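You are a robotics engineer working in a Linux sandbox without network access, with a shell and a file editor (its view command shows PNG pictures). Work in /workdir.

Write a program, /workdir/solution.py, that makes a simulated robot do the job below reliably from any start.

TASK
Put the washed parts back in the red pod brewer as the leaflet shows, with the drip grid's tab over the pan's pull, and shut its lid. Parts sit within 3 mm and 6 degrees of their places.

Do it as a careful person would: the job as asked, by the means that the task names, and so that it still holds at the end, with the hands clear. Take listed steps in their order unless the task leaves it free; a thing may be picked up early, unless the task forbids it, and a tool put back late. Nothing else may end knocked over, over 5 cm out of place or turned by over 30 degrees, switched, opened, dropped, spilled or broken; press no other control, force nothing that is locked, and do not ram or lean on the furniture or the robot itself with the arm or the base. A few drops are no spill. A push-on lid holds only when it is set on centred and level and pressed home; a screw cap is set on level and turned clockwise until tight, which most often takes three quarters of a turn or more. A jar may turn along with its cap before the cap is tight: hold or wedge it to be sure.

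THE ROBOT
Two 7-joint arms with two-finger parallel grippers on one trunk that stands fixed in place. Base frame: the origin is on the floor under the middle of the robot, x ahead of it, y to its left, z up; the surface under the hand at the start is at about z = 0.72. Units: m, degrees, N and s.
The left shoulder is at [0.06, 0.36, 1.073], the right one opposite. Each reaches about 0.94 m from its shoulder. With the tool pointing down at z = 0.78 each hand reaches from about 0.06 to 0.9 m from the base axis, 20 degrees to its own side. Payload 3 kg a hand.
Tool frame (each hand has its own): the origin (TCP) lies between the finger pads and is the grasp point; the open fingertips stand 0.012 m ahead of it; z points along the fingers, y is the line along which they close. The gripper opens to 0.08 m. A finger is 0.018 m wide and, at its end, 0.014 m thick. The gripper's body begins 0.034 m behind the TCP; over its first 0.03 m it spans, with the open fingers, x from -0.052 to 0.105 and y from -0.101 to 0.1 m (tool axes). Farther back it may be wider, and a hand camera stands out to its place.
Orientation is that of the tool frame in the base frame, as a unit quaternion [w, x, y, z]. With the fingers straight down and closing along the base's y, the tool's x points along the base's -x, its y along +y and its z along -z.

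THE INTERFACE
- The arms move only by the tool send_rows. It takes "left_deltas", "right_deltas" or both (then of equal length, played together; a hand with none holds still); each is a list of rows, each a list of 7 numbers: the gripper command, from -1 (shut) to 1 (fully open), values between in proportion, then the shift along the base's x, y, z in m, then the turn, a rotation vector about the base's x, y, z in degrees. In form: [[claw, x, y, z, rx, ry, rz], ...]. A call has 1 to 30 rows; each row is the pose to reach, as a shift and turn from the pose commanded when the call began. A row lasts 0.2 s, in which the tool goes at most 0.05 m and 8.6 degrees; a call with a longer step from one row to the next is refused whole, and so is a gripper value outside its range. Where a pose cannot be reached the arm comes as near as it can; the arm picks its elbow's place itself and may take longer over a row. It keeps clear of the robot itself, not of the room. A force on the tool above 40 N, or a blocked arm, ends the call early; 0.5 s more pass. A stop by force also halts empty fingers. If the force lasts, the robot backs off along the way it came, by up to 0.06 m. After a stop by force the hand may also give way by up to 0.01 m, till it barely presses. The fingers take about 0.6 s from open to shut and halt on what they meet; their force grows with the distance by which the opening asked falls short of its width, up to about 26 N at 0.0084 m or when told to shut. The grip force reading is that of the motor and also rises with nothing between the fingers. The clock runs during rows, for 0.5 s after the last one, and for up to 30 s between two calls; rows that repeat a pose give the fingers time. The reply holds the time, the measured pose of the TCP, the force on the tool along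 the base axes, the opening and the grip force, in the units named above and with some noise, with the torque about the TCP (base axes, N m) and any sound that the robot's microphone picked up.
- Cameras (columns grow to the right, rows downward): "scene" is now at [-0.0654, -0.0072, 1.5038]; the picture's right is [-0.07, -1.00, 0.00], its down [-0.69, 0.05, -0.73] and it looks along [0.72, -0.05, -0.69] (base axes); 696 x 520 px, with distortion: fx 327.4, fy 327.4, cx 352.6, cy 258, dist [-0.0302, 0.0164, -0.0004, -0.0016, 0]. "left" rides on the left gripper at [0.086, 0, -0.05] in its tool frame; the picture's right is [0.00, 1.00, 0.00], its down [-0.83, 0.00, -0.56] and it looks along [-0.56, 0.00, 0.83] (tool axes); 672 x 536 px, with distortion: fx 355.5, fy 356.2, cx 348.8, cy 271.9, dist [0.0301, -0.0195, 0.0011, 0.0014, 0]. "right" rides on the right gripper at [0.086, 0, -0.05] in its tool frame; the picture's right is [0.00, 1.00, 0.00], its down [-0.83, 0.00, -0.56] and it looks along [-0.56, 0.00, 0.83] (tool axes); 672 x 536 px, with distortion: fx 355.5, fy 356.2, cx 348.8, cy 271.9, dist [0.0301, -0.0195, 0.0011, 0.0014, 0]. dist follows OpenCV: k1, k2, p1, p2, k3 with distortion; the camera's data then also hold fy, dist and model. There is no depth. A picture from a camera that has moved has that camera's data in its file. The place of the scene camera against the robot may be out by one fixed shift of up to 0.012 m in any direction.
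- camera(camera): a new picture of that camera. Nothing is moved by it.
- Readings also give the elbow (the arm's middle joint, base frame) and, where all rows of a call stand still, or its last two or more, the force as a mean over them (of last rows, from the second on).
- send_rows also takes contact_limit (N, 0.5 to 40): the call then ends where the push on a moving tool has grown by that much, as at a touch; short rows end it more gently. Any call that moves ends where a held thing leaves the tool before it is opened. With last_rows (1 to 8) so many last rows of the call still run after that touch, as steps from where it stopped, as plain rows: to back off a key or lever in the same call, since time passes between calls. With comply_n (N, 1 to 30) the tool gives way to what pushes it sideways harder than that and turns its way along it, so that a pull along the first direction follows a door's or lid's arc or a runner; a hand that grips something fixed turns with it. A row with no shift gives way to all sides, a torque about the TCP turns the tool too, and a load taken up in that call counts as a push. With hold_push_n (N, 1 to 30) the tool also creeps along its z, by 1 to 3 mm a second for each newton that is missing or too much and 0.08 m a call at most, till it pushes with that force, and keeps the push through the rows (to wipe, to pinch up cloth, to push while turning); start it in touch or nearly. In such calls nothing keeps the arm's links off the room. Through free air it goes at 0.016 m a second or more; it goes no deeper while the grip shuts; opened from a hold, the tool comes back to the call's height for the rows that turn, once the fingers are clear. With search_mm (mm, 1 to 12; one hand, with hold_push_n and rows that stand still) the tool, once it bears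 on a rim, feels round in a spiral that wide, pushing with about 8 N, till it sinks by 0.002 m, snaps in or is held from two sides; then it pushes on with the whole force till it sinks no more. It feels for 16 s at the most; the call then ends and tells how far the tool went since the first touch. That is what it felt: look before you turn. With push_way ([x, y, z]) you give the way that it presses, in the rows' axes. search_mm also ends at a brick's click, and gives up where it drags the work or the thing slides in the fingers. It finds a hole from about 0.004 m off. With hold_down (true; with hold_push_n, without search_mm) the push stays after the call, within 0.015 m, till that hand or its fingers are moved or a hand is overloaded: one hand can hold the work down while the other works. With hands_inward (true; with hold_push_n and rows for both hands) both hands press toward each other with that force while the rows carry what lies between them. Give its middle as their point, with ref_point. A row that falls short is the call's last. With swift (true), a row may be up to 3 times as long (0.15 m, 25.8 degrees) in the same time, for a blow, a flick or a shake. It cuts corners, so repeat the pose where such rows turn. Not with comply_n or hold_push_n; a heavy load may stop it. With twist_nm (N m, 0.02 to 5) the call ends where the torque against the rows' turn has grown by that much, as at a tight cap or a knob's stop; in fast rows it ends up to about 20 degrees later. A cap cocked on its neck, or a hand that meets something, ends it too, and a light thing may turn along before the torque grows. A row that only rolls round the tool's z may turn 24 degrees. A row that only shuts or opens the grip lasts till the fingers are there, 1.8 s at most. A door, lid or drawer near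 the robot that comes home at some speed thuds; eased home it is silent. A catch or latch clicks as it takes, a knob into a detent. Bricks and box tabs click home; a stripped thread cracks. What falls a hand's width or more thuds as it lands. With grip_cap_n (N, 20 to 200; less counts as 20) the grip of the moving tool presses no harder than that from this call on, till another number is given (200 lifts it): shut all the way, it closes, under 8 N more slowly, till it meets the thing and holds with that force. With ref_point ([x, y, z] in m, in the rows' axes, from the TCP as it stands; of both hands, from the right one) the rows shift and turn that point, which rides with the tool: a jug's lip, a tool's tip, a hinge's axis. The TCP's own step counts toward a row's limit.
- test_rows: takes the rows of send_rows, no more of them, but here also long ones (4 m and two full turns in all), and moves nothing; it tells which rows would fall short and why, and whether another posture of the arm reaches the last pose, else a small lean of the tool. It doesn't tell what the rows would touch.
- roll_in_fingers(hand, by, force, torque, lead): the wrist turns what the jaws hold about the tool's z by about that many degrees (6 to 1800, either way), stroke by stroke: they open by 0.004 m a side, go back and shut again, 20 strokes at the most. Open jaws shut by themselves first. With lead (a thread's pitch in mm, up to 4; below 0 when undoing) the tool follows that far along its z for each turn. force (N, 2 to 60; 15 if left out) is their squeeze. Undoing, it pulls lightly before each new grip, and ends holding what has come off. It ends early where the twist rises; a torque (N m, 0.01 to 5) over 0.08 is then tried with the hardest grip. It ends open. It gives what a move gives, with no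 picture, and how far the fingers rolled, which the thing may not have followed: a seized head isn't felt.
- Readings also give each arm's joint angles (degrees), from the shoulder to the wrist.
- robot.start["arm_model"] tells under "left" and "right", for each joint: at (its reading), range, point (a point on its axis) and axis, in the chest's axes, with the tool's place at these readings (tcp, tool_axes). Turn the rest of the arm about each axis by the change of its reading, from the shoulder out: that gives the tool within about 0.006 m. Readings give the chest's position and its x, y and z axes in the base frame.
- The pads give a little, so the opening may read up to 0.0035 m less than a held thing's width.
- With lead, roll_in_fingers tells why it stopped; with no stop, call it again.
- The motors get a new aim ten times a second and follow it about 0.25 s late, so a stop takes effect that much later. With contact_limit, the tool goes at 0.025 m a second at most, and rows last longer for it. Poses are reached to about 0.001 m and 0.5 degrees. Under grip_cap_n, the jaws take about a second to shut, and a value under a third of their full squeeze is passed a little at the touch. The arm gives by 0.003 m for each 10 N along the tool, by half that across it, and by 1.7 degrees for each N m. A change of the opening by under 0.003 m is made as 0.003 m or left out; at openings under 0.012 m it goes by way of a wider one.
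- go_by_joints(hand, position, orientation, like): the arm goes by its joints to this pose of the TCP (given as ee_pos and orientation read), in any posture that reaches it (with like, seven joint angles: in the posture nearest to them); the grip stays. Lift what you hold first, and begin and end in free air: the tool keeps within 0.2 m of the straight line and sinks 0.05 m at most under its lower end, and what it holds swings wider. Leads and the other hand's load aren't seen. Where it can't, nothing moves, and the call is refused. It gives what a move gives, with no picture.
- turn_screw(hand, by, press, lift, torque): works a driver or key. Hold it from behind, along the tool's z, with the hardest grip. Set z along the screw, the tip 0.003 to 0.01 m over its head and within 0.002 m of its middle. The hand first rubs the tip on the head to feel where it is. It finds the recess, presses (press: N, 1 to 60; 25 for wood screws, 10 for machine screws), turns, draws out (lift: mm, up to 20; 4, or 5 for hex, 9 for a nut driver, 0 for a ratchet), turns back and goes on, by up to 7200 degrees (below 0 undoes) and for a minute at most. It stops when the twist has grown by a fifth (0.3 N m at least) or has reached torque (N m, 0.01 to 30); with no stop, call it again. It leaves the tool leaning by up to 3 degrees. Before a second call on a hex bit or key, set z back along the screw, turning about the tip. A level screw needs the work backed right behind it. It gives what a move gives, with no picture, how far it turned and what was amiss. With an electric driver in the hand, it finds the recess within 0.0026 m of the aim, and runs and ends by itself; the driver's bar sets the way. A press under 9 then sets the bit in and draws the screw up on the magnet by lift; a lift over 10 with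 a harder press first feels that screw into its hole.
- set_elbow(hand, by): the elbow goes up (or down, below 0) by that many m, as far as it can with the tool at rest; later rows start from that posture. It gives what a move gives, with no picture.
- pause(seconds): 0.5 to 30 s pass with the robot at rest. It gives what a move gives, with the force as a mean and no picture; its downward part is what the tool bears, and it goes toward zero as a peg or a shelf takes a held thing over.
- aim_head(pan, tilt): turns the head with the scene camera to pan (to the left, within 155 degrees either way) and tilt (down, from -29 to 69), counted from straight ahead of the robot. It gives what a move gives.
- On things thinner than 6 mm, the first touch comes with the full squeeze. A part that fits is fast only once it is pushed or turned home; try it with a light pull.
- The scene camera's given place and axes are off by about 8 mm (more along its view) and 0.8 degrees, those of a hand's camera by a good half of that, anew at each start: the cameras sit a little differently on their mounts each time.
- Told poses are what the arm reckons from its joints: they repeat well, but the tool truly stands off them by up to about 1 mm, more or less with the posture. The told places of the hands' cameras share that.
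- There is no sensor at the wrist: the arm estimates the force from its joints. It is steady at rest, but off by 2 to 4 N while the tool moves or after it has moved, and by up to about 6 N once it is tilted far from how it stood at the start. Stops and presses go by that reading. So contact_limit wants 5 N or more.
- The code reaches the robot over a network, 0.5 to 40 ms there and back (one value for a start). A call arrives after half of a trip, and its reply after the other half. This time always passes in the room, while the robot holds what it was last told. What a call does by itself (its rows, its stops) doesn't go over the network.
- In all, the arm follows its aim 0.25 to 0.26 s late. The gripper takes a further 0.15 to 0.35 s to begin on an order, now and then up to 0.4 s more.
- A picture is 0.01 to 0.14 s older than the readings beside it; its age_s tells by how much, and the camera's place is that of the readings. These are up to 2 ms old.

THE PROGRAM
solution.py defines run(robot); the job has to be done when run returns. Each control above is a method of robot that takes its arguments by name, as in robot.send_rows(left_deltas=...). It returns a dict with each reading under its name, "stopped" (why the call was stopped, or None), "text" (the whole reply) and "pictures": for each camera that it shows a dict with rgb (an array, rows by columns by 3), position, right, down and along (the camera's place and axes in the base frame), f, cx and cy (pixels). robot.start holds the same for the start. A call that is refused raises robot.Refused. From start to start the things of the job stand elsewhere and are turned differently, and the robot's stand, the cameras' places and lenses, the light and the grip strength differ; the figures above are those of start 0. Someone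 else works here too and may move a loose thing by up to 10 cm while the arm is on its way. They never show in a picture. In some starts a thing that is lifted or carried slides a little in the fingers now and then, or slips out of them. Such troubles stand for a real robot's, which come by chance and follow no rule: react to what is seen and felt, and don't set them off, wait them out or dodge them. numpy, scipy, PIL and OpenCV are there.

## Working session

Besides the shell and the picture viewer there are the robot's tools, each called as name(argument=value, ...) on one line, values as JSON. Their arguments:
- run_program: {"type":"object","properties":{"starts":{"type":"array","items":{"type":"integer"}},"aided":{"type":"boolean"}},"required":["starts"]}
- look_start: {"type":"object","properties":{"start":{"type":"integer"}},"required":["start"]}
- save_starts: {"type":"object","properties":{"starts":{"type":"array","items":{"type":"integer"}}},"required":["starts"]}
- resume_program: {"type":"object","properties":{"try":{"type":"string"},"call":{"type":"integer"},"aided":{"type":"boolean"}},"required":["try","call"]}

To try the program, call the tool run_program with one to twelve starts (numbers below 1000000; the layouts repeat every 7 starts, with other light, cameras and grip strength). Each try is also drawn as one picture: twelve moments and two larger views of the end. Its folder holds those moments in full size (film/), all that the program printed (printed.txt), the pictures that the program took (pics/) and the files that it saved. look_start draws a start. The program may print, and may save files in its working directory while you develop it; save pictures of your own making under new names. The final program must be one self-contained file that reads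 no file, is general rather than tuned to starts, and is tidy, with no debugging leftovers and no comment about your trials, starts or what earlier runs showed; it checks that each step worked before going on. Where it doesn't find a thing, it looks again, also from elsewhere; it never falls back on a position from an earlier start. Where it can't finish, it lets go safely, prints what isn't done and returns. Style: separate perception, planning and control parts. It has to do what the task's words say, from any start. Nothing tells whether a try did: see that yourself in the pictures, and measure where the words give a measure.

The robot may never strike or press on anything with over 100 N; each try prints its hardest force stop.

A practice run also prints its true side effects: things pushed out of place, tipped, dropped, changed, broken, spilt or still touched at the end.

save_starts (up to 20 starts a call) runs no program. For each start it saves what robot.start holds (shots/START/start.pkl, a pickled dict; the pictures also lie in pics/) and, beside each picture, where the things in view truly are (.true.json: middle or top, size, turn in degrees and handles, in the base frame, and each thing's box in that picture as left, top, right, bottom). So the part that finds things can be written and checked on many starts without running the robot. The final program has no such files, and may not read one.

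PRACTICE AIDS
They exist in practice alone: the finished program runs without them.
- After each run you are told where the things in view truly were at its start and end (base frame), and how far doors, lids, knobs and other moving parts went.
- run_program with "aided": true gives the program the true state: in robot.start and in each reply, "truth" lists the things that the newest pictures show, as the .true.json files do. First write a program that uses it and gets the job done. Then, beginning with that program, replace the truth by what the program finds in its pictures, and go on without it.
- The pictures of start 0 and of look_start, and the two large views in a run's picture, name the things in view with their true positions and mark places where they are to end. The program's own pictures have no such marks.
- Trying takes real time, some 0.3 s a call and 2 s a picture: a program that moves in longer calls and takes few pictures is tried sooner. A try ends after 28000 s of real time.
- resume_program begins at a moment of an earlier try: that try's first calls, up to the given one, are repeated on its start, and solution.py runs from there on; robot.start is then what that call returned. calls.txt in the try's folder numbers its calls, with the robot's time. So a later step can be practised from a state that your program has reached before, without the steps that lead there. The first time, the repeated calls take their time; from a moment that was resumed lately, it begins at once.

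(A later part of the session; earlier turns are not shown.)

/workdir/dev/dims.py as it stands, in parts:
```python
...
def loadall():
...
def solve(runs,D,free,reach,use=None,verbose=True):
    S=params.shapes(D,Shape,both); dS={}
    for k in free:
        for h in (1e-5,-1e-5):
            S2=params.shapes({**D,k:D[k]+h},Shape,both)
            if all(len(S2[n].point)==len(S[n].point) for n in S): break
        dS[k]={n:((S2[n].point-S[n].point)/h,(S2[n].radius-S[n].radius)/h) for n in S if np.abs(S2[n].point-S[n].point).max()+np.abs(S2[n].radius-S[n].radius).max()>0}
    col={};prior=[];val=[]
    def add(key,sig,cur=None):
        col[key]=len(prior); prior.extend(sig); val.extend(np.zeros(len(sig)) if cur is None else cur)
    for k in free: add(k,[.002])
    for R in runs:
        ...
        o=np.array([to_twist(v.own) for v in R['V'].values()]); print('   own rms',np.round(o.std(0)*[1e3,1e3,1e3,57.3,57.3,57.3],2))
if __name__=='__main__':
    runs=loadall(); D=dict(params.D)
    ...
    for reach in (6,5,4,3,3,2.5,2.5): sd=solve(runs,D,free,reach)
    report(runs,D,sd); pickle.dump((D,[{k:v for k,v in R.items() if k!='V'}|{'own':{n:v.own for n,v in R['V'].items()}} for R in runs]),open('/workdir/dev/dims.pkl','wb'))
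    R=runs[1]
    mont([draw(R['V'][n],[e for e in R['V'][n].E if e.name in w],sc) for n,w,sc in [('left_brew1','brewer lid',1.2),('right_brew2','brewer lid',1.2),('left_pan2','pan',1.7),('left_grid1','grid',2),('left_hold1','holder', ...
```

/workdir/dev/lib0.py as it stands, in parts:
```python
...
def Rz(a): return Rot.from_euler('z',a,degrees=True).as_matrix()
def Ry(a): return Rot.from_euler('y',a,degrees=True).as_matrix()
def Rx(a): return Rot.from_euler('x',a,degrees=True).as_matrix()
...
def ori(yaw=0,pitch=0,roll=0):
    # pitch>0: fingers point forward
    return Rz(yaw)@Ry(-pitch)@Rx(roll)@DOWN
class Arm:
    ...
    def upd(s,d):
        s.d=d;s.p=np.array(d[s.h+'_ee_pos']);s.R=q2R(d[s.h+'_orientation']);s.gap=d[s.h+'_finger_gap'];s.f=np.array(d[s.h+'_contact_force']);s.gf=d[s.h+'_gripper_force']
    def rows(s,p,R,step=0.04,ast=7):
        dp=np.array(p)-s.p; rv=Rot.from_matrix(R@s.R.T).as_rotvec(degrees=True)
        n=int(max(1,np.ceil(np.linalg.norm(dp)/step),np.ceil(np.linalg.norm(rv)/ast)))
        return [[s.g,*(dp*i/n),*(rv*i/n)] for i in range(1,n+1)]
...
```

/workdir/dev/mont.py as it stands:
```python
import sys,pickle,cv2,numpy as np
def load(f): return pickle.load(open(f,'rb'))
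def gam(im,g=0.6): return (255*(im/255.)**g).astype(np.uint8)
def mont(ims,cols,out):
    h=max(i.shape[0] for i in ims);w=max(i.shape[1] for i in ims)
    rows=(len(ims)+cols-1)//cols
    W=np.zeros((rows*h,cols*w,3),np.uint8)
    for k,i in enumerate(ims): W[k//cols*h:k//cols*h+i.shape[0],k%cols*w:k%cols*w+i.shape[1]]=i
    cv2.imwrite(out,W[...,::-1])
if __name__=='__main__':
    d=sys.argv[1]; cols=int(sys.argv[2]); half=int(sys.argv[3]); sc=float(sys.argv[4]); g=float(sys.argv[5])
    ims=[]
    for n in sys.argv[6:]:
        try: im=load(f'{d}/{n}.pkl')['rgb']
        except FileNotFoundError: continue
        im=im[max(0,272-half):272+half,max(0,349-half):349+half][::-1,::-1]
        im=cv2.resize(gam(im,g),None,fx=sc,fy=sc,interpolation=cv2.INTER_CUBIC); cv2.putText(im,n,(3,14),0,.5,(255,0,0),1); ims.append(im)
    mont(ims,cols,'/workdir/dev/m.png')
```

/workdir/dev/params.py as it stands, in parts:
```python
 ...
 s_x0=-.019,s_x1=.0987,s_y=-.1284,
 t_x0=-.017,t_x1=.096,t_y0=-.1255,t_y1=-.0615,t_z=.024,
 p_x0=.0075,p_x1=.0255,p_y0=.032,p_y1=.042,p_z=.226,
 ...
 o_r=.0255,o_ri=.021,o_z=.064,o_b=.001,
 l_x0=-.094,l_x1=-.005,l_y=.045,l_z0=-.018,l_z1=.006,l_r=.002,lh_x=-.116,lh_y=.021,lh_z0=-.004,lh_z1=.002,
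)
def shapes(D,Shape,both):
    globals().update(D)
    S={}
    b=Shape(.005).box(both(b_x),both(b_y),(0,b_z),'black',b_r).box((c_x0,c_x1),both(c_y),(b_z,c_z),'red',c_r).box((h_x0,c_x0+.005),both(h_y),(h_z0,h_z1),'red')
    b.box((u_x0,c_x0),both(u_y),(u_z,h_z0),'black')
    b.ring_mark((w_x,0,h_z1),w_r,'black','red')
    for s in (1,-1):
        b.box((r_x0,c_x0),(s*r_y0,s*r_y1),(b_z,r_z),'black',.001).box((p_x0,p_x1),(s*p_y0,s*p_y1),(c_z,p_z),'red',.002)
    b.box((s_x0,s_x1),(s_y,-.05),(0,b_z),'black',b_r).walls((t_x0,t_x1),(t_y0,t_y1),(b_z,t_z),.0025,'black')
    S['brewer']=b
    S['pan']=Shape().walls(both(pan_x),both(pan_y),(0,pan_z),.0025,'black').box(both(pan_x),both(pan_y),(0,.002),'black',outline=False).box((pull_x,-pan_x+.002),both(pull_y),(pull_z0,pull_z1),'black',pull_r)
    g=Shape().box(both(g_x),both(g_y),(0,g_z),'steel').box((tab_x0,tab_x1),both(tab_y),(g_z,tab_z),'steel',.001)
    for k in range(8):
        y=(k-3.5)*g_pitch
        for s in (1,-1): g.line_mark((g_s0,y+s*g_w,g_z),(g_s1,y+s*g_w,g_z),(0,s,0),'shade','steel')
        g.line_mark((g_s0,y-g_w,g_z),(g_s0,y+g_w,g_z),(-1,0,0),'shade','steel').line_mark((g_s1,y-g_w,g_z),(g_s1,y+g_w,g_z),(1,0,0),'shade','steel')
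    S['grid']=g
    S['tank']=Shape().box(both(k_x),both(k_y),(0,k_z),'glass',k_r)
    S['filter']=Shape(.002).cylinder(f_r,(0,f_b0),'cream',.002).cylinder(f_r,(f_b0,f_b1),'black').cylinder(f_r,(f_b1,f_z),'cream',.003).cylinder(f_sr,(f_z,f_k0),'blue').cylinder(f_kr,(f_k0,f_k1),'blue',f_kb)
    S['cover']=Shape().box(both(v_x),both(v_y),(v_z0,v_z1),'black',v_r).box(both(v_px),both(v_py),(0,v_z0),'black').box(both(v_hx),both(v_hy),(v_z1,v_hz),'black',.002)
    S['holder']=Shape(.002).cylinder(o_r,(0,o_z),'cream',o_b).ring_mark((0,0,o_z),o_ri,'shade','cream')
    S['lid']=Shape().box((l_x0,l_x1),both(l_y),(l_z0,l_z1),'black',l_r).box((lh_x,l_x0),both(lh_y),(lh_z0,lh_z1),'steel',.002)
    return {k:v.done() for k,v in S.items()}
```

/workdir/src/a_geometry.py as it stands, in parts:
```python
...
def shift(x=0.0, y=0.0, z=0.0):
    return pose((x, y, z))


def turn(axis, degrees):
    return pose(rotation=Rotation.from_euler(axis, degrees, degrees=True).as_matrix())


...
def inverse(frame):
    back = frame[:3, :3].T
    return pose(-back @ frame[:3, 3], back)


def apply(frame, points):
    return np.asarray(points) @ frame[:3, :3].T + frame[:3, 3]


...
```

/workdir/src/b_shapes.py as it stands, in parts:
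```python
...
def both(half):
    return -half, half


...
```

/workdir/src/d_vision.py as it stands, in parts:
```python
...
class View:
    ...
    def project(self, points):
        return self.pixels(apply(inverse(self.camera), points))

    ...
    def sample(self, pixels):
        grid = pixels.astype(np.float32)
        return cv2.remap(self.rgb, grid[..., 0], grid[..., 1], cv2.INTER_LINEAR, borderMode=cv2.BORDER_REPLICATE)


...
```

View /workdir/dev/m.png

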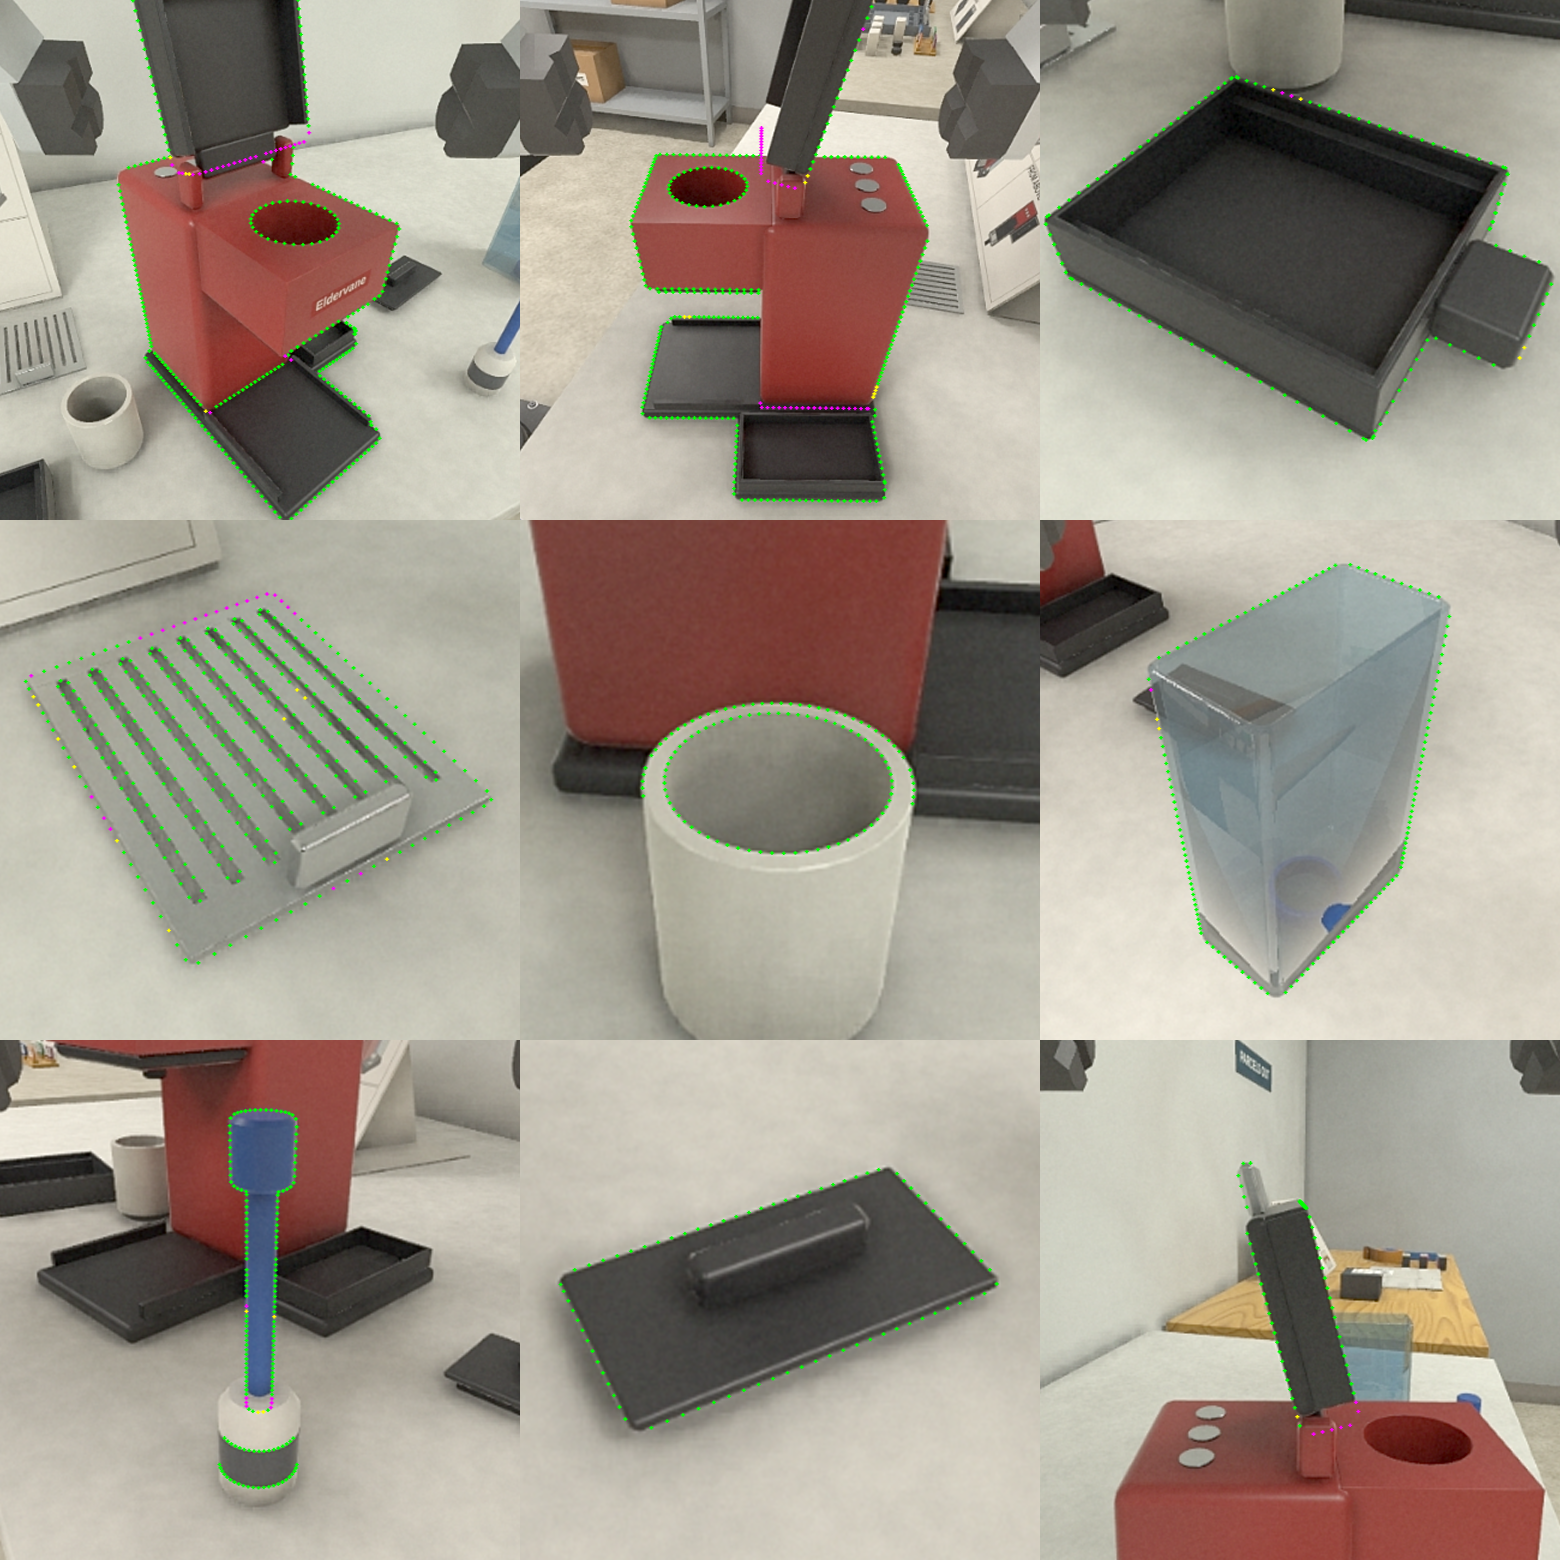

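```bash
cd /workdir; cat > dev/ortho.py <<'E'
from dims import *
import matplotlib; matplotlib.use('Agg')
E
python3 -c "import matplotlib; print(matplotlib.__version__)"; cat > dev/ortho.py <<'E'
from dims import *
D,RR=pickle.load(open('/workdir/dev/dims.pkl','rb')); runs=loadall()
for R,Q in zip(runs,RR):
    R.update(Q)
    for n,v in R['V'].items(): v.error=inverse(v.told)@shift(*R['off'+v.hand])@v.told@R['M'][v.hand]@Q['own'][n]
def ortho(r,vn,body,o,ax1,ax2,r1,r2,px=520,g=.55,F=None):
    R=runs[r];v=R['V'][vn]; s=max(r1[1]-r1[0],r2[1]-r2[0])/px
    a=r1[0]+s*np.arange(px);b=r2[1]-s*np.arange(px); E=np.eye(3)
    P=np.array(o)+a[None,:,None]*E[ax1]+b[:,None,None]*E[ax2]
    im=v.sample(v.project(apply(R['F'][body] if F is None else F,P/1000))); im=im/np.percentile(im,99.5) ; im=(np.clip(im,0,1)**g*255).astype(np.uint8).copy()
    for t in range(int(np.ceil(r1[0]/5))*5,int(a[-1]),5):
        u=int(round((t-r1[0])/s)); cv2.line(im,(u,px-1),(u,px-(14 if t%10==0 else 7)),(255,0,0)); 
        if t%20==0: cv2.putText(im,str(t),(u-10,px-17),0,.4,(255,0,0))
    for t in range(int(np.ceil(b[-1]/5))*5,int(r2[1]),5):
        u=int(round((r2[1]-t)/s)); cv2.line(im,(0,u),((14 if t%10==0 else 7),u),(255,0,0))
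        if t%20==0: cv2.putText(im,str(t),(16,u+4),0,.4,(255,0,0))
    cv2.putText(im,vn,(60,14),0,.5,(255,0,0)); return im
def prof(r,vn,body,o,ax,rng,ax2,rng2,ch=1):
    R=runs[r];v=R['V'][vn];E=np.eye(3); a=np.arange(*rng,.1); b=np.linspace(*rng2,30)
    P=np.array(o)+a[None,:,None]*E[ax]+b[:,None,None]*E[ax2]
    s=v.sample(v.project(apply(R['F'][body],P/1000))).mean(0)[:,ch]; from scipy.ndimage import gaussian_filter1d as G
    d=G(s,2,order=1)*10; pk=[i for i in range(1,len(d)-1) if abs(d[i])>=abs(d[i-1]) and abs(d[i])>abs(d[i+1]) and abs(d[i])>.025]
    print(r,vn,body,'xyz'[ax],[(round(a[i],1).item(),round(float(d[i]),2)) for i in pk])
if __name__=='__main__':
    mont([ortho(1,'left_pan0','pan',(0,0,25.5),0,1,(-85,60),(-70,70)),ortho(1,'right_seat1','brewer',(0,0,25.4),0,1,(-25,105),(-160,-30)),ortho(1,'right_tank5','tank',(0,0,160),0,1,(-60,60),(-60,60),g=1.5),
      ortho(1,'right_cover2','cover',(0,0,27),0,1,(-60,60),(-60,60)),ortho(0,'right_filt0','filter',(0,0,0),1,2,(-35,35),(-5,65),g=1.2,F=runs[0]['F']['filter']@turn('z',-13)),ortho(1,'left_hold1','holder',(0,0,0),0,2,(-40,40),(-10,70),g=1.5,F=runs[1]['F']['holder']@turn('z',16))],3,'/workdir/dev/m.png')
    for r in (1,2):
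        prof(r,'left_pan0','pan',(0,0,25.5),0,(46,58),1,(-30,30));prof(r,'left_pan0','pan',(0,0,25.5),0,(-58,-46),1,(20,38));prof(r,'left_pan0','pan',(0,0,25.5),1,(36,52),0,(-30,30));prof(r,'left_pan0','pan',(0,0,25.5),1,(-52,-36),0,(-30,30))
        prof(r,'left_pan3','pan',(0,45,0),2,(0,30),0,(-30,30));prof(r,'left_pan3','pan',(0,-45,0),2,(0,30),0,(-30,30))
        prof(r,'right_seat1','brewer',(0,0,25.4),0,(-20,-8),1,(-110,-80));prof(r,'right_seat1','brewer',(0,0,25.4),0,(88,100),1,(-110,-80));prof(r,'right_seat1','brewer',(0,0,25.4),1,(-130,-115),0,(0,80));prof(r,'right_seat1','brewer',(0,0,25.4),1,(-72,-55),0,(0,80))
        prof(r,'left_base2','brewer',(0,0,21.8),1,(44,58),0,(-88,-60));prof(r,'left_base2','brewer',(0,0,21.8),1,(-58,-44),0,(-88,-60))
        for z in (5,15): prof(r,'right_tank5','tank',(0,0,z),0,(-25,25),1,(-2,2),0); prof(r,'right_tank5','tank',(0,0,z),1,(-25,25),0,(-2,2),0)
        prof(r,'right_tank5','tank',(0,0,160),0,(45,56),1,(-15,15),0);prof(r,'right_tank5','tank',(0,0,160),0,(-56,-45),1,(-15,15),0)
E
cd dev; python3 ortho.py
```

```text
1 left_pan0 pan x [(52.2, 0.14), (53.2, -0.06), (54.5, 0.39), (57.4, 0.03)]
1 left_pan0 pan x [(-56.5, -0.03), (-54.6, -0.31), (-52.6, -0.17), (-49.9, -0.07)]
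1 left_pan0 pan y [(38.1, 0.15), (40.8, -0.04), (42.9, -0.03), (44.9, 0.14), (47.2, 0.43)]
1 left_pan0 pan y [(-51.6, -0.03), (-47.2, -0.13), (-44.8, -0.12), (-43.0, 0.04), (-37.8, -0.07)]
1 left_pan3 pan z [(14.8, 0.07), (19.3, -0.05), (25.4, 0.09), (27.0, 0.46)]
1 left_pan3 pan z [(22.1, 0.03), (26.4, -0.03), (29.6, -0.03)]
1 right_seat1 brewer x [(-15.1, -0.27), (-13.3, -0.17)]
1 right_seat1 brewer x [(93.1, 0.09), (94.0, -0.04), (95.1, 0.23), (96.1, -0.03)]
1 right_seat1 brewer y [(-121.5, -0.08)]
1 right_seat1 brewer y [(-65.5, 0.05), (-63.4, -0.11)]
1 left_base2 brewer y [(49.0, 0.13), (52.8, 0.32), (54.3, -0.04)]
1 left_base2 brewer y [(-52.9, 0.11), (-49.0, -0.1)]
1 right_tank5 tank x [(-19.6, -0.11), (-17.5, 0.03), (17.1, -0.05), (20.1, 0.07), (21.3, 0.04)]
1 right_tank5 tank y [(-24.2, 0.08), (-20.3, -0.13), (-16.5, 0.04), (16.2, -0.05), (20.0, 0.14), (23.1, 0.03), (24.6, -0.12)]
1 right_tank5 tank x [(-19.1, -0.11), (-17.0, 0.03), (16.6, -0.05), (19.4, 0.08), (20.6, 0.05)]
1 right_tank5 tank y [(-24.5, -0.09), (-23.6, 0.08), (-19.8, -0.13), (-16.2, 0.04), (15.6, -0.06), (19.4, 0.14), (22.3, 0.03), (23.9, -0.14)]
1 right_tank5 tank x [(48.4, -0.07), (49.1, 0.1), (49.8, -0.11), (51.6, 0.36)]
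1 right_tank5 tank x [(-51.6, -0.51), (-50.4, -0.1), (-49.4, -0.03), (-48.5, 0.05)]
2 left_pan0 pan x [(52.1, 0.13), (54.4, 0.32)]
2 left_pan0 pan x [(-54.7, -0.28), (-52.7, -0.1), (-50.8, -0.03)]
2 left_pan0 pan y [(38.2, 0.12), (40.7, -0.04), (45.2, 0.14), (47.1, 0.31)]
2 left_pan0 pan y [(-47.1, -0.14), (-45.9, 0.06), (-44.8, -0.13), (-42.8, 0.03), (-38.7, 0.03), (-37.6, -0.08)]
2 left_pan3 pan z [(10.6, 0.05), (19.4, -0.03), (25.8, 0.06), (28.5, 0.27)]
2 left_pan3 pan z []
2 right_seat1 brewer x [(-15.0, -0.2), (-13.1, -0.09)]
2 right_seat1 brewer x [(92.8, 0.06), (95.1, 0.15), (98.9, 0.03)]
2 right_seat1 brewer y [(-121.6, -0.07)]
2 right_seat1 brewer y [(-66.9, 0.03), (-63.7, -0.03)]
2 left_base2 brewer y [(49.2, 0.09), (52.9, 0.2)]
2 left_base2 brewer y [(-53.0, 0.07), (-48.8, -0.08)]
2 right_tank5 tank x [(-20.0, -0.06), (17.0, -0.05), (20.0, 0.05)]
2 right_tank5 tank y [(-23.5, 0.05), (-19.9, -0.1), (-16.6, 0.03), (17.1, -0.04), (20.5, 0.06), (24.1, -0.05)]
2 right_tank5 tank x [(-19.4, -0.07), (16.6, -0.05), (19.5, 0.06)]
2 right_tank5 tank y [(-22.8, 0.05), (-19.3, -0.1), (-16.1, 0.03), (16.6, -0.05), (19.9, 0.06), (23.4, -0.05)]
2 right_tank5 tank x [(48.7, -0.03), (51.7, 0.27)]
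2 right_tank5 tank x [(-51.4, -0.28), (-48.3, 0.03)]Traceback (most recent call last):
  File "<string>", line 1, in <module>
    import matplotlib; print(matplotlib.__version__)
    ^^^^^^^^^^^^^^^^^
ModuleNotFoundError: No module named 'matplotlib'
```

View /workdir/dev/m.png

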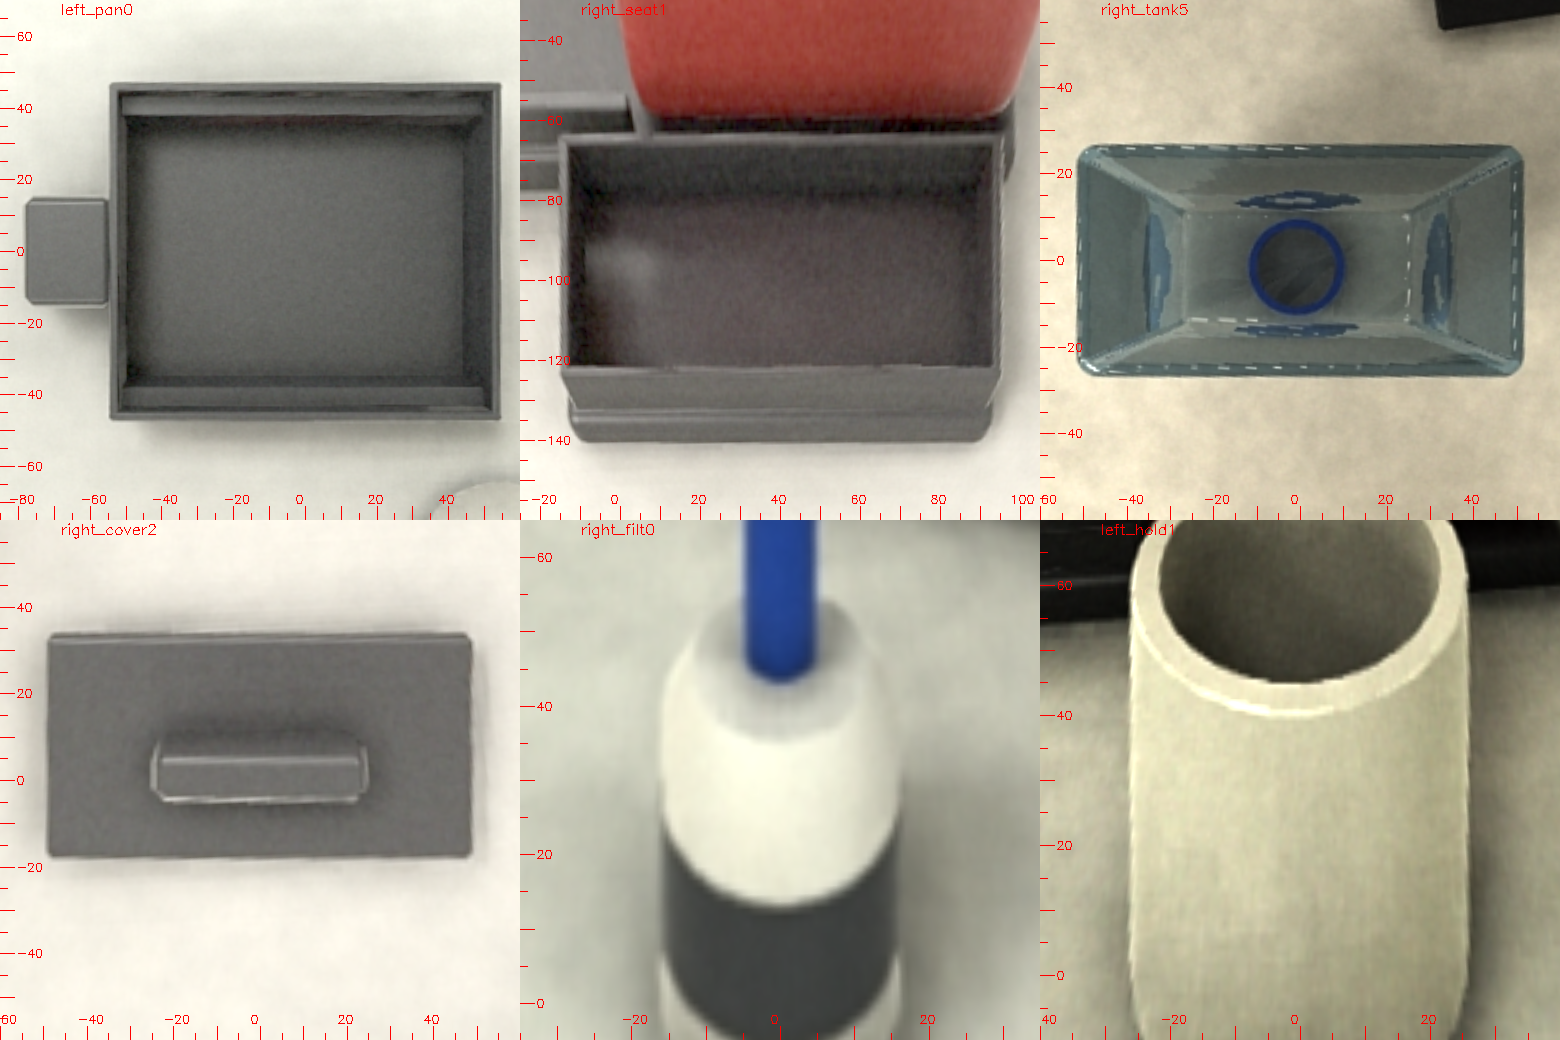

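```bash
cd /workdir; cat > dev/e4.py <<'E'
def run(robot):
    Q=Arm(robot,'right'); cmd=[Q.p.copy(),Q.R.copy()]
    def send(rows,tag,**k):
        d=robot.send_rows(right_deltas=[[float(x) for x in r] for r in rows],**k); Q.upd(d)
        cmd[0]=cmd[0]+rows[-1][1:4]; cmd[1]=Rot.from_rotvec(rows[-1][4:],degrees=True).as_matrix()@cmd[1]
        print(f"{tag:10s} t={d['time_s']:.1f}",'e',np.round((Q.p-cmd[0])*1000,1),np.round(Rot.from_matrix(Q.R@cmd[1].T).as_rotvec(degrees=True),2),'f',Q.f,d['stopped'],list(d['pictures']))
    def go(p,R,tag,step=.04,hold=0,**k):
        dp=np.array(p)-cmd[0]; rv=Rot.from_matrix(R@cmd[1].T).as_rotvec(degrees=True)
        n=int(max(1,np.ceil(np.linalg.norm(dp)/step),np.ceil(np.linalg.norm(rv)/7)))
        send([np.r_[1,dp*min(1,i/n),rv*min(1,i/n)] for i in range(1,n+1+hold)],tag,**k)
    R=ori(90,15);p=np.array([.72,-.2,1.0])
    go(p,R,'big')
    for i in range(4): go(p,R,'hold',hold=i)
    for d in ([.0005,0,0],[.0005,0,0],[0,.0005,0],[0,-.001,0],[-.001,0,0],[.002,.002,0]):
        p=p+d; go(p,R,str(d),hold=2)
    R=Rx(.3)@R; go(p,R,'rx',hold=2);R=Ry(.3)@R; go(p,R,'ry',hold=2);R=Ry(-.6)@R; go(p,R,'ry',hold=2);R=Rz(.5)@R; go(p,R,'rz',hold=2)
    for i in range(5): p=p+[0,0,-.005]; go(p,R,'dn',step=.002)
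    for i in range(3): p=p+[0,0,-.01]; go(p,R,'dnc',step=.002,contact_limit=6)
    p=p+[0,0,-.04]; go(p,R,'dn',step=.01); go(p,R,'hold',hold=2)
    d=robot.pause(seconds=2); Q.upd(d); go(p,R,'hold')
    R=ori(0,15);p=np.array([.56,-.1,.9]); go(p,R,'big',hold=3); go(p,R,'hold',hold=2)
    for i in range(3): p=p+[.01,0,0]; go(p,R,'fw',step=.002)
    for i in range(3): p=p+[0,0,-.005]; go(p,R,'dn',step=.002)
E
cat dev/lib0.py dev/e4.py > solution.py
```

```text
(no output)
```

run_program(starts=[1])

```text
start 1: the program ran to its end; ended at 48 s after 35 calls; force stops 0; side effects: none; picture: runs/006_start1/film.png
truly, at the start (base frame, m): red pod brewer middle [0.728, -0.026, 0.833], turned -96.0 degrees; pod holder middle [0.601, 0.131, 0.752], turned -106.0 degrees; slim water tank middle [0.862, -0.385, 0.8], turned -93.0 degrees; water filter middle [0.625, -0.242, 0.793], turned -53.0 degrees; tank cover middle [0.739, -0.252, 0.733], turned 19.0 degrees; black drip pan middle [0.672, 0.265, 0.733], turned -47.0 degrees; drip grid middle [0.841, 0.191, 0.73], turned -114.0 degrees; red pod brewer lid middle [0.762, 0.007, 0.992], turned to 105.0 degrees (shut 0.0, open 105.0)
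truly, at the end (base frame, m): red pod brewer middle [0.728, -0.026, 0.833], turned -96.0 degrees; pod holder middle [0.601, 0.131, 0.752], turned -106.0 degrees; slim water tank middle [0.862, -0.385, 0.8], turned -93.0 degrees; water filter middle [0.625, -0.242, 0.793], turned -53.0 degrees; tank cover middle [0.739, -0.252, 0.733], turned 19.0 degrees; black drip pan middle [0.672, 0.265, 0.733], turned -47.0 degrees; drip grid middle [0.841, 0.191, 0.73], turned -114.0 degrees; red pod brewer lid middle [0.762, 0.007, 0.992], turned to 105.0 degrees (shut 0.0, open 105.0)
truly, parts that move: red pod brewer lid turns from 0 (shut) to 105 (open) degrees: 105 at the start, 105 to 105 on the way, 105 at the end
e [-0.4 -0.4 -0.1] [-0.06  0.17 -0.06] f [ 0.8 -0.1  1.1] None []
[0.0005, 0, 0] t=8.4 e [ 0.1 -0.1 -0.2] [-0.06  0.17 -0.06] f [-0.9 -1.2  0.5] None []
[0.0005, 0, 0] t=9.5 e [-0.4 -0.1 -0.1] [-0.06  0.17 -0.06] f [-0.9 -1.2  0.5] None []
[0, 0.0005, 0] t=10.6 e [-0.4 -0.6 -0.1] [-0.06  0.17 -0.06] f [-0.9 -1.2  0.5] None []
[0, -0.001, 0] t=11.7 e [-0.4  0.4 -0.1] [-0.06  0.17 -0.06] f [-1.  -1.2  0.5] None []
[-0.001, 0, 0] t=12.8 e [-0.4  0.1 -0.3] [-0.06  0.17 -0.06] f [-0.3 -1.2  0. ] None []
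[0.002, 0.002, 0] t=14.0 e [-0.3 -0.9 -0.1] [-0.06  0.17 -0.06] f [ 0.  -1.3  0.1] None []
rx         t=15.1 e [-0.3 -0.9  0. ] [-0.36  0.17 -0.06] f [ 0.1 -1.3  0.1] None []
ry         t=16.2 e [-0.4  0.1 -0.3] [ 0.23 -0.05 -0.05] f [ 0.  -0.7  0. ] None []
ry         t=17.3 e [-0.5  0.1 -0.2] [ 0.15 -0.03  0.04] f [ 1.6 -0.4 -0.2] None []
rz         t=18.4 e [-0.5  0.1 -0.3] [ 0.23 -0.02  0.03] f [ 0.7 -0.4  0.5] None []
dn         t=19.5 e [-0.3  0.1 -0.1] [ 0.23 -0.02  0.03] f [-0.6  0.4  0.7] None []
dn         t=20.6 e [-0.4 -0.1  0.1] [ 0.23 -0.02  0.03] f [ 0.4 -0.2 -0.5] None []
dn         t=21.8 e [-0.4 -0.1 -0.2] [ 0.23 -0.02  0.03] f [-0.3  0.2  0.4] None []
dn         t=22.9 e [-0.5 -0.2 -0.5] [ 0.23 -0.02  0.03] f [-0.5  0.5  1.6] None []
dn         t=24.0 e [-0.5 -0.1 -0.3] [ 0.23 -0.02  0.03] f [0.5 0.  0.5] None []
dnc        t=25.7 e [0. 0. 0.] [ 0.23 -0.02  0.03] f [-0.1 -0.1  1.5] None []
dnc        t=27.4 e [-0.1 -0.1 -0.2] [ 0.23 -0.02  0.03] f [ 1.5 -0.5  1.1] None []
dnc        t=29.1 e [ 0.  -0.1 -0.1] [ 0.23 -0.02  0.03] f [ 0.5 -0.1  1.7] None []
dn         t=30.6 e [ 0.2 -0.2  0.1] [ 0.23 -0.02  0.03] f [1.3 0.6 1.5] None []
hold       t=31.7 e [ 0.1 -0.2  0.2] [ 0.23 -0.02  0.03] f [1.2 0.7 1.5] None []
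hold       t=35.0 e [ 0.1 -0.2  0.2] [ 0.23 -0.02  0.03] f [1.3 0.6 1.5] None []
big        t=38.7 e [0.1 0.1 0. ] [-0.01 -0.29  0.11] f [ 0.8 -1.1 -1.1] None []
hold       t=39.8 e [0.1 0.1 0. ] [-0.01 -0.29  0.11] f [ 0.8 -1.  -1.1] None []
fw         t=41.5 e [-0.6  0.2  0.1] [-0.03 -0.29  0.23] f [ 1.1 -0.6 -1. ] None []
fw         t=43.2 e [-0.2 -0.1  0. ] [-0.01 -0.29  0.11] f [-1.3 -0.3 -1.5] None []
fw         t=44.9 e [-0.6  0.1 -0.2] [-0.01 -0.29  0.11] f [-1.3 -0.6 -0.6] None []
dn         t=46.0 e [-0.2  0.4 -0.3] [-0.01 -0.29  0.11] f [-0.8  0.4  0.3] None []
dn         t=47.1 e [ 0.1  0.  -0.2] [-0.01 -0.29  0.11] f [0.7 0.9 0.6] None []
dn         t=48.2 e [ 0.2 -0.1  0.5] [-0.01 -0.29  0.11] f [-0.1 -0.2 -0.5] None []
```

```bash
cd /workdir; cat runs/006_start1/printed.txt
```

```text
big        t=3.2 e [-0.3 -0.4  0. ] [0.03 0.24 0.03] f [0.8 0.2 0.6] None []
hold       t=4.0 e [-0.4 -0.3 -0.2] [-0.06  0.17 -0.06] f [ 0.8 -0.2  1.1] None []
hold       t=4.9 e [-0.4 -0.4 -0.1] [-0.06  0.17 -0.06] f [ 0.9 -0.2  1.1] None []
hold       t=6.0 e [-0.4 -0.4 -0.1] [-0.06  0.17 -0.06] f [ 0.9 -0.2  1.1] None []
hold       t=7.3 e [-0.4 -0.4 -0.1] [-0.06  0.17 -0.06] f [ 0.8 -0.1  1.1] None []
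[0.0005, 0, 0] t=8.4 e [ 0.1 -0.1 -0.2] [-0.06  0.17 -0.06] f [-0.9 -1.2  0.5] None []
[0.0005, 0, 0] t=9.5 e [-0.4 -0.1 -0.1] [-0.06  0.17 -0.06] f [-0.9 -1.2  0.5] None []
[0, 0.0005, 0] t=10.6 e [-0.4 -0.6 -0.1] [-0.06  0.17 -0.06] f [-0.9 -1.2  0.5] None []
[0, -0.001, 0] t=11.7 e [-0.4  0.4 -0.1] [-0.06  0.17 -0.06] f [-1.  -1.2  0.5] None []
[-0.001, 0, 0] t=12.8 e [-0.4  0.1 -0.3] [-0.06  0.17 -0.06] f [-0.3 -1.2  0. ] None []
[0.002, 0.002, 0] t=14.0 e [-0.3 -0.9 -0.1] [-0.06  0.17 -0.06] f [ 0.  -1.3  0.1] None []
rx         t=15.1 e [-0.3 -0.9  0. ] [-0.36  0.17 -0.06] f [ 0.1 -1.3  0.1] None []
ry         t=16.2 e [-0.4  0.1 -0.3] [ 0.23 -0.05 -0.05] f [ 0.  -0.7  0. ] None []
ry         t=17.3 e [-0.5  0.1 -0.2] [ 0.15 -0.03  0.04] f [ 1.6 -0.4 -0.2] None []
rz         t=18.4 e [-0.5  0.1 -0.3] [ 0.23 -0.02  0.03] f [ 0.7 -0.4  0.5] None []
dn         t=19.5 e [-0.3  0.1 -0.1] [ 0.23 -0.02  0.03] f [-0.6  0.4  0.7] None []
dn         t=20.6 e [-0.4 -0.1  0.1] [ 0.23 -0.02  0.03] f [ 0.4 -0.2 -0.5] None []
dn         t=21.8 e [-0.4 -0.1 -0.2] [ 0.23 -0.02  0.03] f [-0.3  0.2  0.4] None []
dn         t=22.9 e [-0.5 -0.2 -0.5] [ 0.23 -0.02  0.03] f [-0.5  0.5  1.6] None []
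dn         t=24.0 e [-0.5 -0.1 -0.3] [ 0.23 -0.02  0.03] f [0.5 0.  0.5] None []
dnc        t=25.7 e [0. 0. 0.] [ 0.23 -0.02  0.03] f [-0.1 -0.1  1.5] None []
dnc        t=27.4 e [-0.1 -0.1 -0.2] [ 0.23 -0.02  0.03] f [ 1.5 -0.5  1.1] None []
dnc        t=29.1 e [ 0.  -0.1 -0.1] [ 0.23 -0.02  0.03] f [ 0.5 -0.1  1.7] None []
dn         t=30.6 e [ 0.2 -0.2  0.1] [ 0.23 -0.02  0.03] f [1.3 0.6 1.5] None []
hold       t=31.7 e [ 0.1 -0.2  0.2] [ 0.23 -0.02  0.03] f [1.2 0.7 1.5] None []
hold       t=35.0 e [ 0.1 -0.2  0.2] [ 0.23 -0.02  0.03] f [1.3 0.6 1.5] None []
big        t=38.7 e [0.1 0.1 0. ] [-0.01 -0.29  0.11] f [ 0.8 -1.1 -1.1] None []
hold       t=39.8 e [0.1 0.1 0. ] [-0.01 -0.29  0.11] f [ 0.8 -1.  -1.1] None []
fw         t=41.5 e [-0.6  0.2  0.1] [-0.03 -0.29  0.23] f [ 1.1 -0.6 -1. ] None []
fw         t=43.2 e [-0.2 -0.1  0. ] [-0.01 -0.29  0.11] f [-1.3 -0.3 -1.5] None []
fw         t=44.9 e [-0.6  0.1 -0.2] [-0.01 -0.29  0.11] f [-1.3 -0.6 -0.6] None []
dn         t=46.0 e [-0.2  0.4 -0.3] [-0.01 -0.29  0.11] f [-0.8  0.4  0.3] None []
dn         t=47.1 e [ 0.1  0.  -0.2] [-0.01 -0.29  0.11] f [0.7 0.9 0.6] None []
dn         t=48.2 e [ 0.2 -0.1  0.5] [-0.01 -0.29  0.11] f [-0.1 -0.2 -0.5] None []
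```

```bash
cd /workdir; python3 - <<'E'
s=open('dev/params.py').read()
s=s.replace("(b_z,c_z),'red',c_r)","(.003,c_z),'red',c_r)").replace("f_z=.04","f_z=.046").replace("(f_b1,f_z),'cream',.003","(f_b1,f_z),'cream',.006")
s=s.replace("box((l_x0,l_x1),both(l_y),(l_z0,l_z1),'black',l_r)","box((l_x0,l_x2),both(l_y),(l_z0,l_z1),'black',l_r)").replace("l_x1=-.005","l_x2=-.012").replace("t_y1=-.0615","t_y1=-.0633")
s=s.replace("(v_z1,v_hz),'black',.002","(v_z1-.003,v_hz),'black',.002")
s+='''
D.update({k:v/1000 for k,v in dict(b_z=12,b_r=3.8,c_y=50,c_r=7,h_z0=148,w_x=-35,w_r=26,r_z=22,r_y0=49,r_y1=53,t_x0=-15.2,t_x1=95.2,t_y0=-124,t_z=25.5,u_z=141,u_y=40,g_z=3,g_pitch=10,g_s0=-40,g_s1=45,tab_x0=-50,tab_x1=-45,tab_y=15,k_z=162,k_r=4,f_b0=12,f_b1=28.6,v_z0=7,v_z1=12,v_r=2).items()})
'''
open('dev/params.py','w').write(s)
s=open('dev/dims.py').read().replace("'c_z_'","'t_y1'")
open('dev/dims.py','w').write(s)
E
python3 dev/dims.py | tail -8 | head -2
```

```text
[ 3.22098990e-04 -4.23605240e-04 -6.96351306e-05 -1.71826867e-04
  6.47393965e-04  1.04661995e-03] [0.00056113 0.00049181 0.000252   0.00100576 0.00076072 0.00077309]Traceback (most recent call last):
  File "/workdir/dev/dims.py", line 105, in <module>
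    for reach in (6,5,4,3,3,2.5,2.5): sd=solve(runs,D,free,reach)
                                         ~~~~~^^^^^^^^^^^^^^^^^^^
  File "/workdir/dev/dims.py", line 45, in solve
    dS[k]={n:((S2[n].point-S[n].point)/h,(S2[n].radius-S[n].radius)/h) for n in S if np.abs(S2[n].point-S[n].point).max()+np.abs(S2[n].radius-S[n].radius).max()>0}
                                                                                            ~~~~~~~~~~~^~~~~~~~~~~
ValueError: operands could not be broadcast together with shapes (300,3) (296,3) 
```

```bash
cd /workdir; echo "D={k:v+(i%17)*1.3e-6 for i,(k,v) in enumerate(D.items())}" >> dev/params.py; sed -i 's/for h in (1e-5,-1e-5):/for h in (1e-8,-1e-8):/' dev/dims.py; python3 dev/dims.py | tail -8 | head -2
```

```text
2.5 brewer:0.91/0.13 lid:0.69/0.22 holder:1.00/0.10 pan:0.93/0.14 grid:0.89/0.17 filter:0.97/0.13 cover:0.99/0.12 tank:0.90/0.27
b_x=104.7(0.1) b_y=55.7(0.1) b_z=12.0(0.2) b_r=3.5(0.2) c_x0=1.1(0.1) c_x1=101.7(0.1) c_y=49.7(0.1) c_z=199.7(0.1) c_r=7.5(0.3) h_x0=-76.8(0.1) h_y=44.9(0.0) h_z0=148.2(0.1) h_z1=199.6(0.1) w_x=-35.1(0.1) w_r=25.8(0.0) r_x0=-92.6(0.2) r_y0=43.8(0.5) r_y1=53.4(0.1) r_z=21.7(0.1) s_x0=-18.7(0.1) s_x1=98.8(0.2) s_y=-127.7(0.1) t_x0=-15.2(0.1) t_x1=95.2(0.1) t_y0=-124.2(0.1) t_z=25.2(0.1) p_x0=9.4(0.2) p_x1=24.4(0.2) p_y0=33.4(0.5) p_y1=40.8(0.2) p_z=225.8(0.2) u_x0=-72.9(0.2) u_y=40.3(0.1) u_z=141.0(0.1) pan_x=54.6(0.0) pan_y=47.2(0.0) pan_z=25.4(0.1) pull_x=-79.6(0.1) pull_y=15.4(0.1) pull_z0=7.9(0.3) pull_z1=23.6(0.2) pull_r=3.2(0.5) g_x=51.4(0.1) g_y=43.7(0.0) g_z=2.8(0.1) g_pitch=10.0(0.0) g_w=1.7(0.0) g_s0=-40.0(0.1) g_s1=45.0(0.1) tab_x0=-50.5(0.2) tab_x1=-46.3(1.1) tab_y=16.7(1.0) tab_z=17.7(0.6) k_x=51.7(0.1) k_y=27.0(0.1) k_z=162.1(0.2) k_r=4.1(0.3) f_r=16.1(0.1) f_b0=12.0(0.2)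 f_b1=26.8(0.2) f_z=47.2(0.2) f_sr=4.9(0.0) f_kr=10.0(0.0) f_k0=125.3(0.2) f_k1=146.1(0.2) f_kb=2.0(0.3) v_x=52.7(0.1) v_y=27.8(0.1) v_z0=6.7(0.4) v_z1=12.3(0.3) v_r=2.7(0.6) v_px=46.8(0.5) v_py=21.0(0.2) v_hx=23.5(0.9) v_hy=5.0(1.5) v_hz=27.0(0.9) o_r=25.4(0.1) o_ri=21.3(0.0) o_z=64.1(0.1) o_b=0.6(0.2) l_x0=-94.3(0.1) l_x2=-14.8(0.1) l_y=45.1(0.0) l_z0=-19.3(0.1) l_z1=5.2(0.1) l_r=2.5(0.2) lh_x=-116.2(0.1) lh_y=21.8(0.1) lh_z0=-2.1(0.2) lh_z1=4.5(0.2)
```

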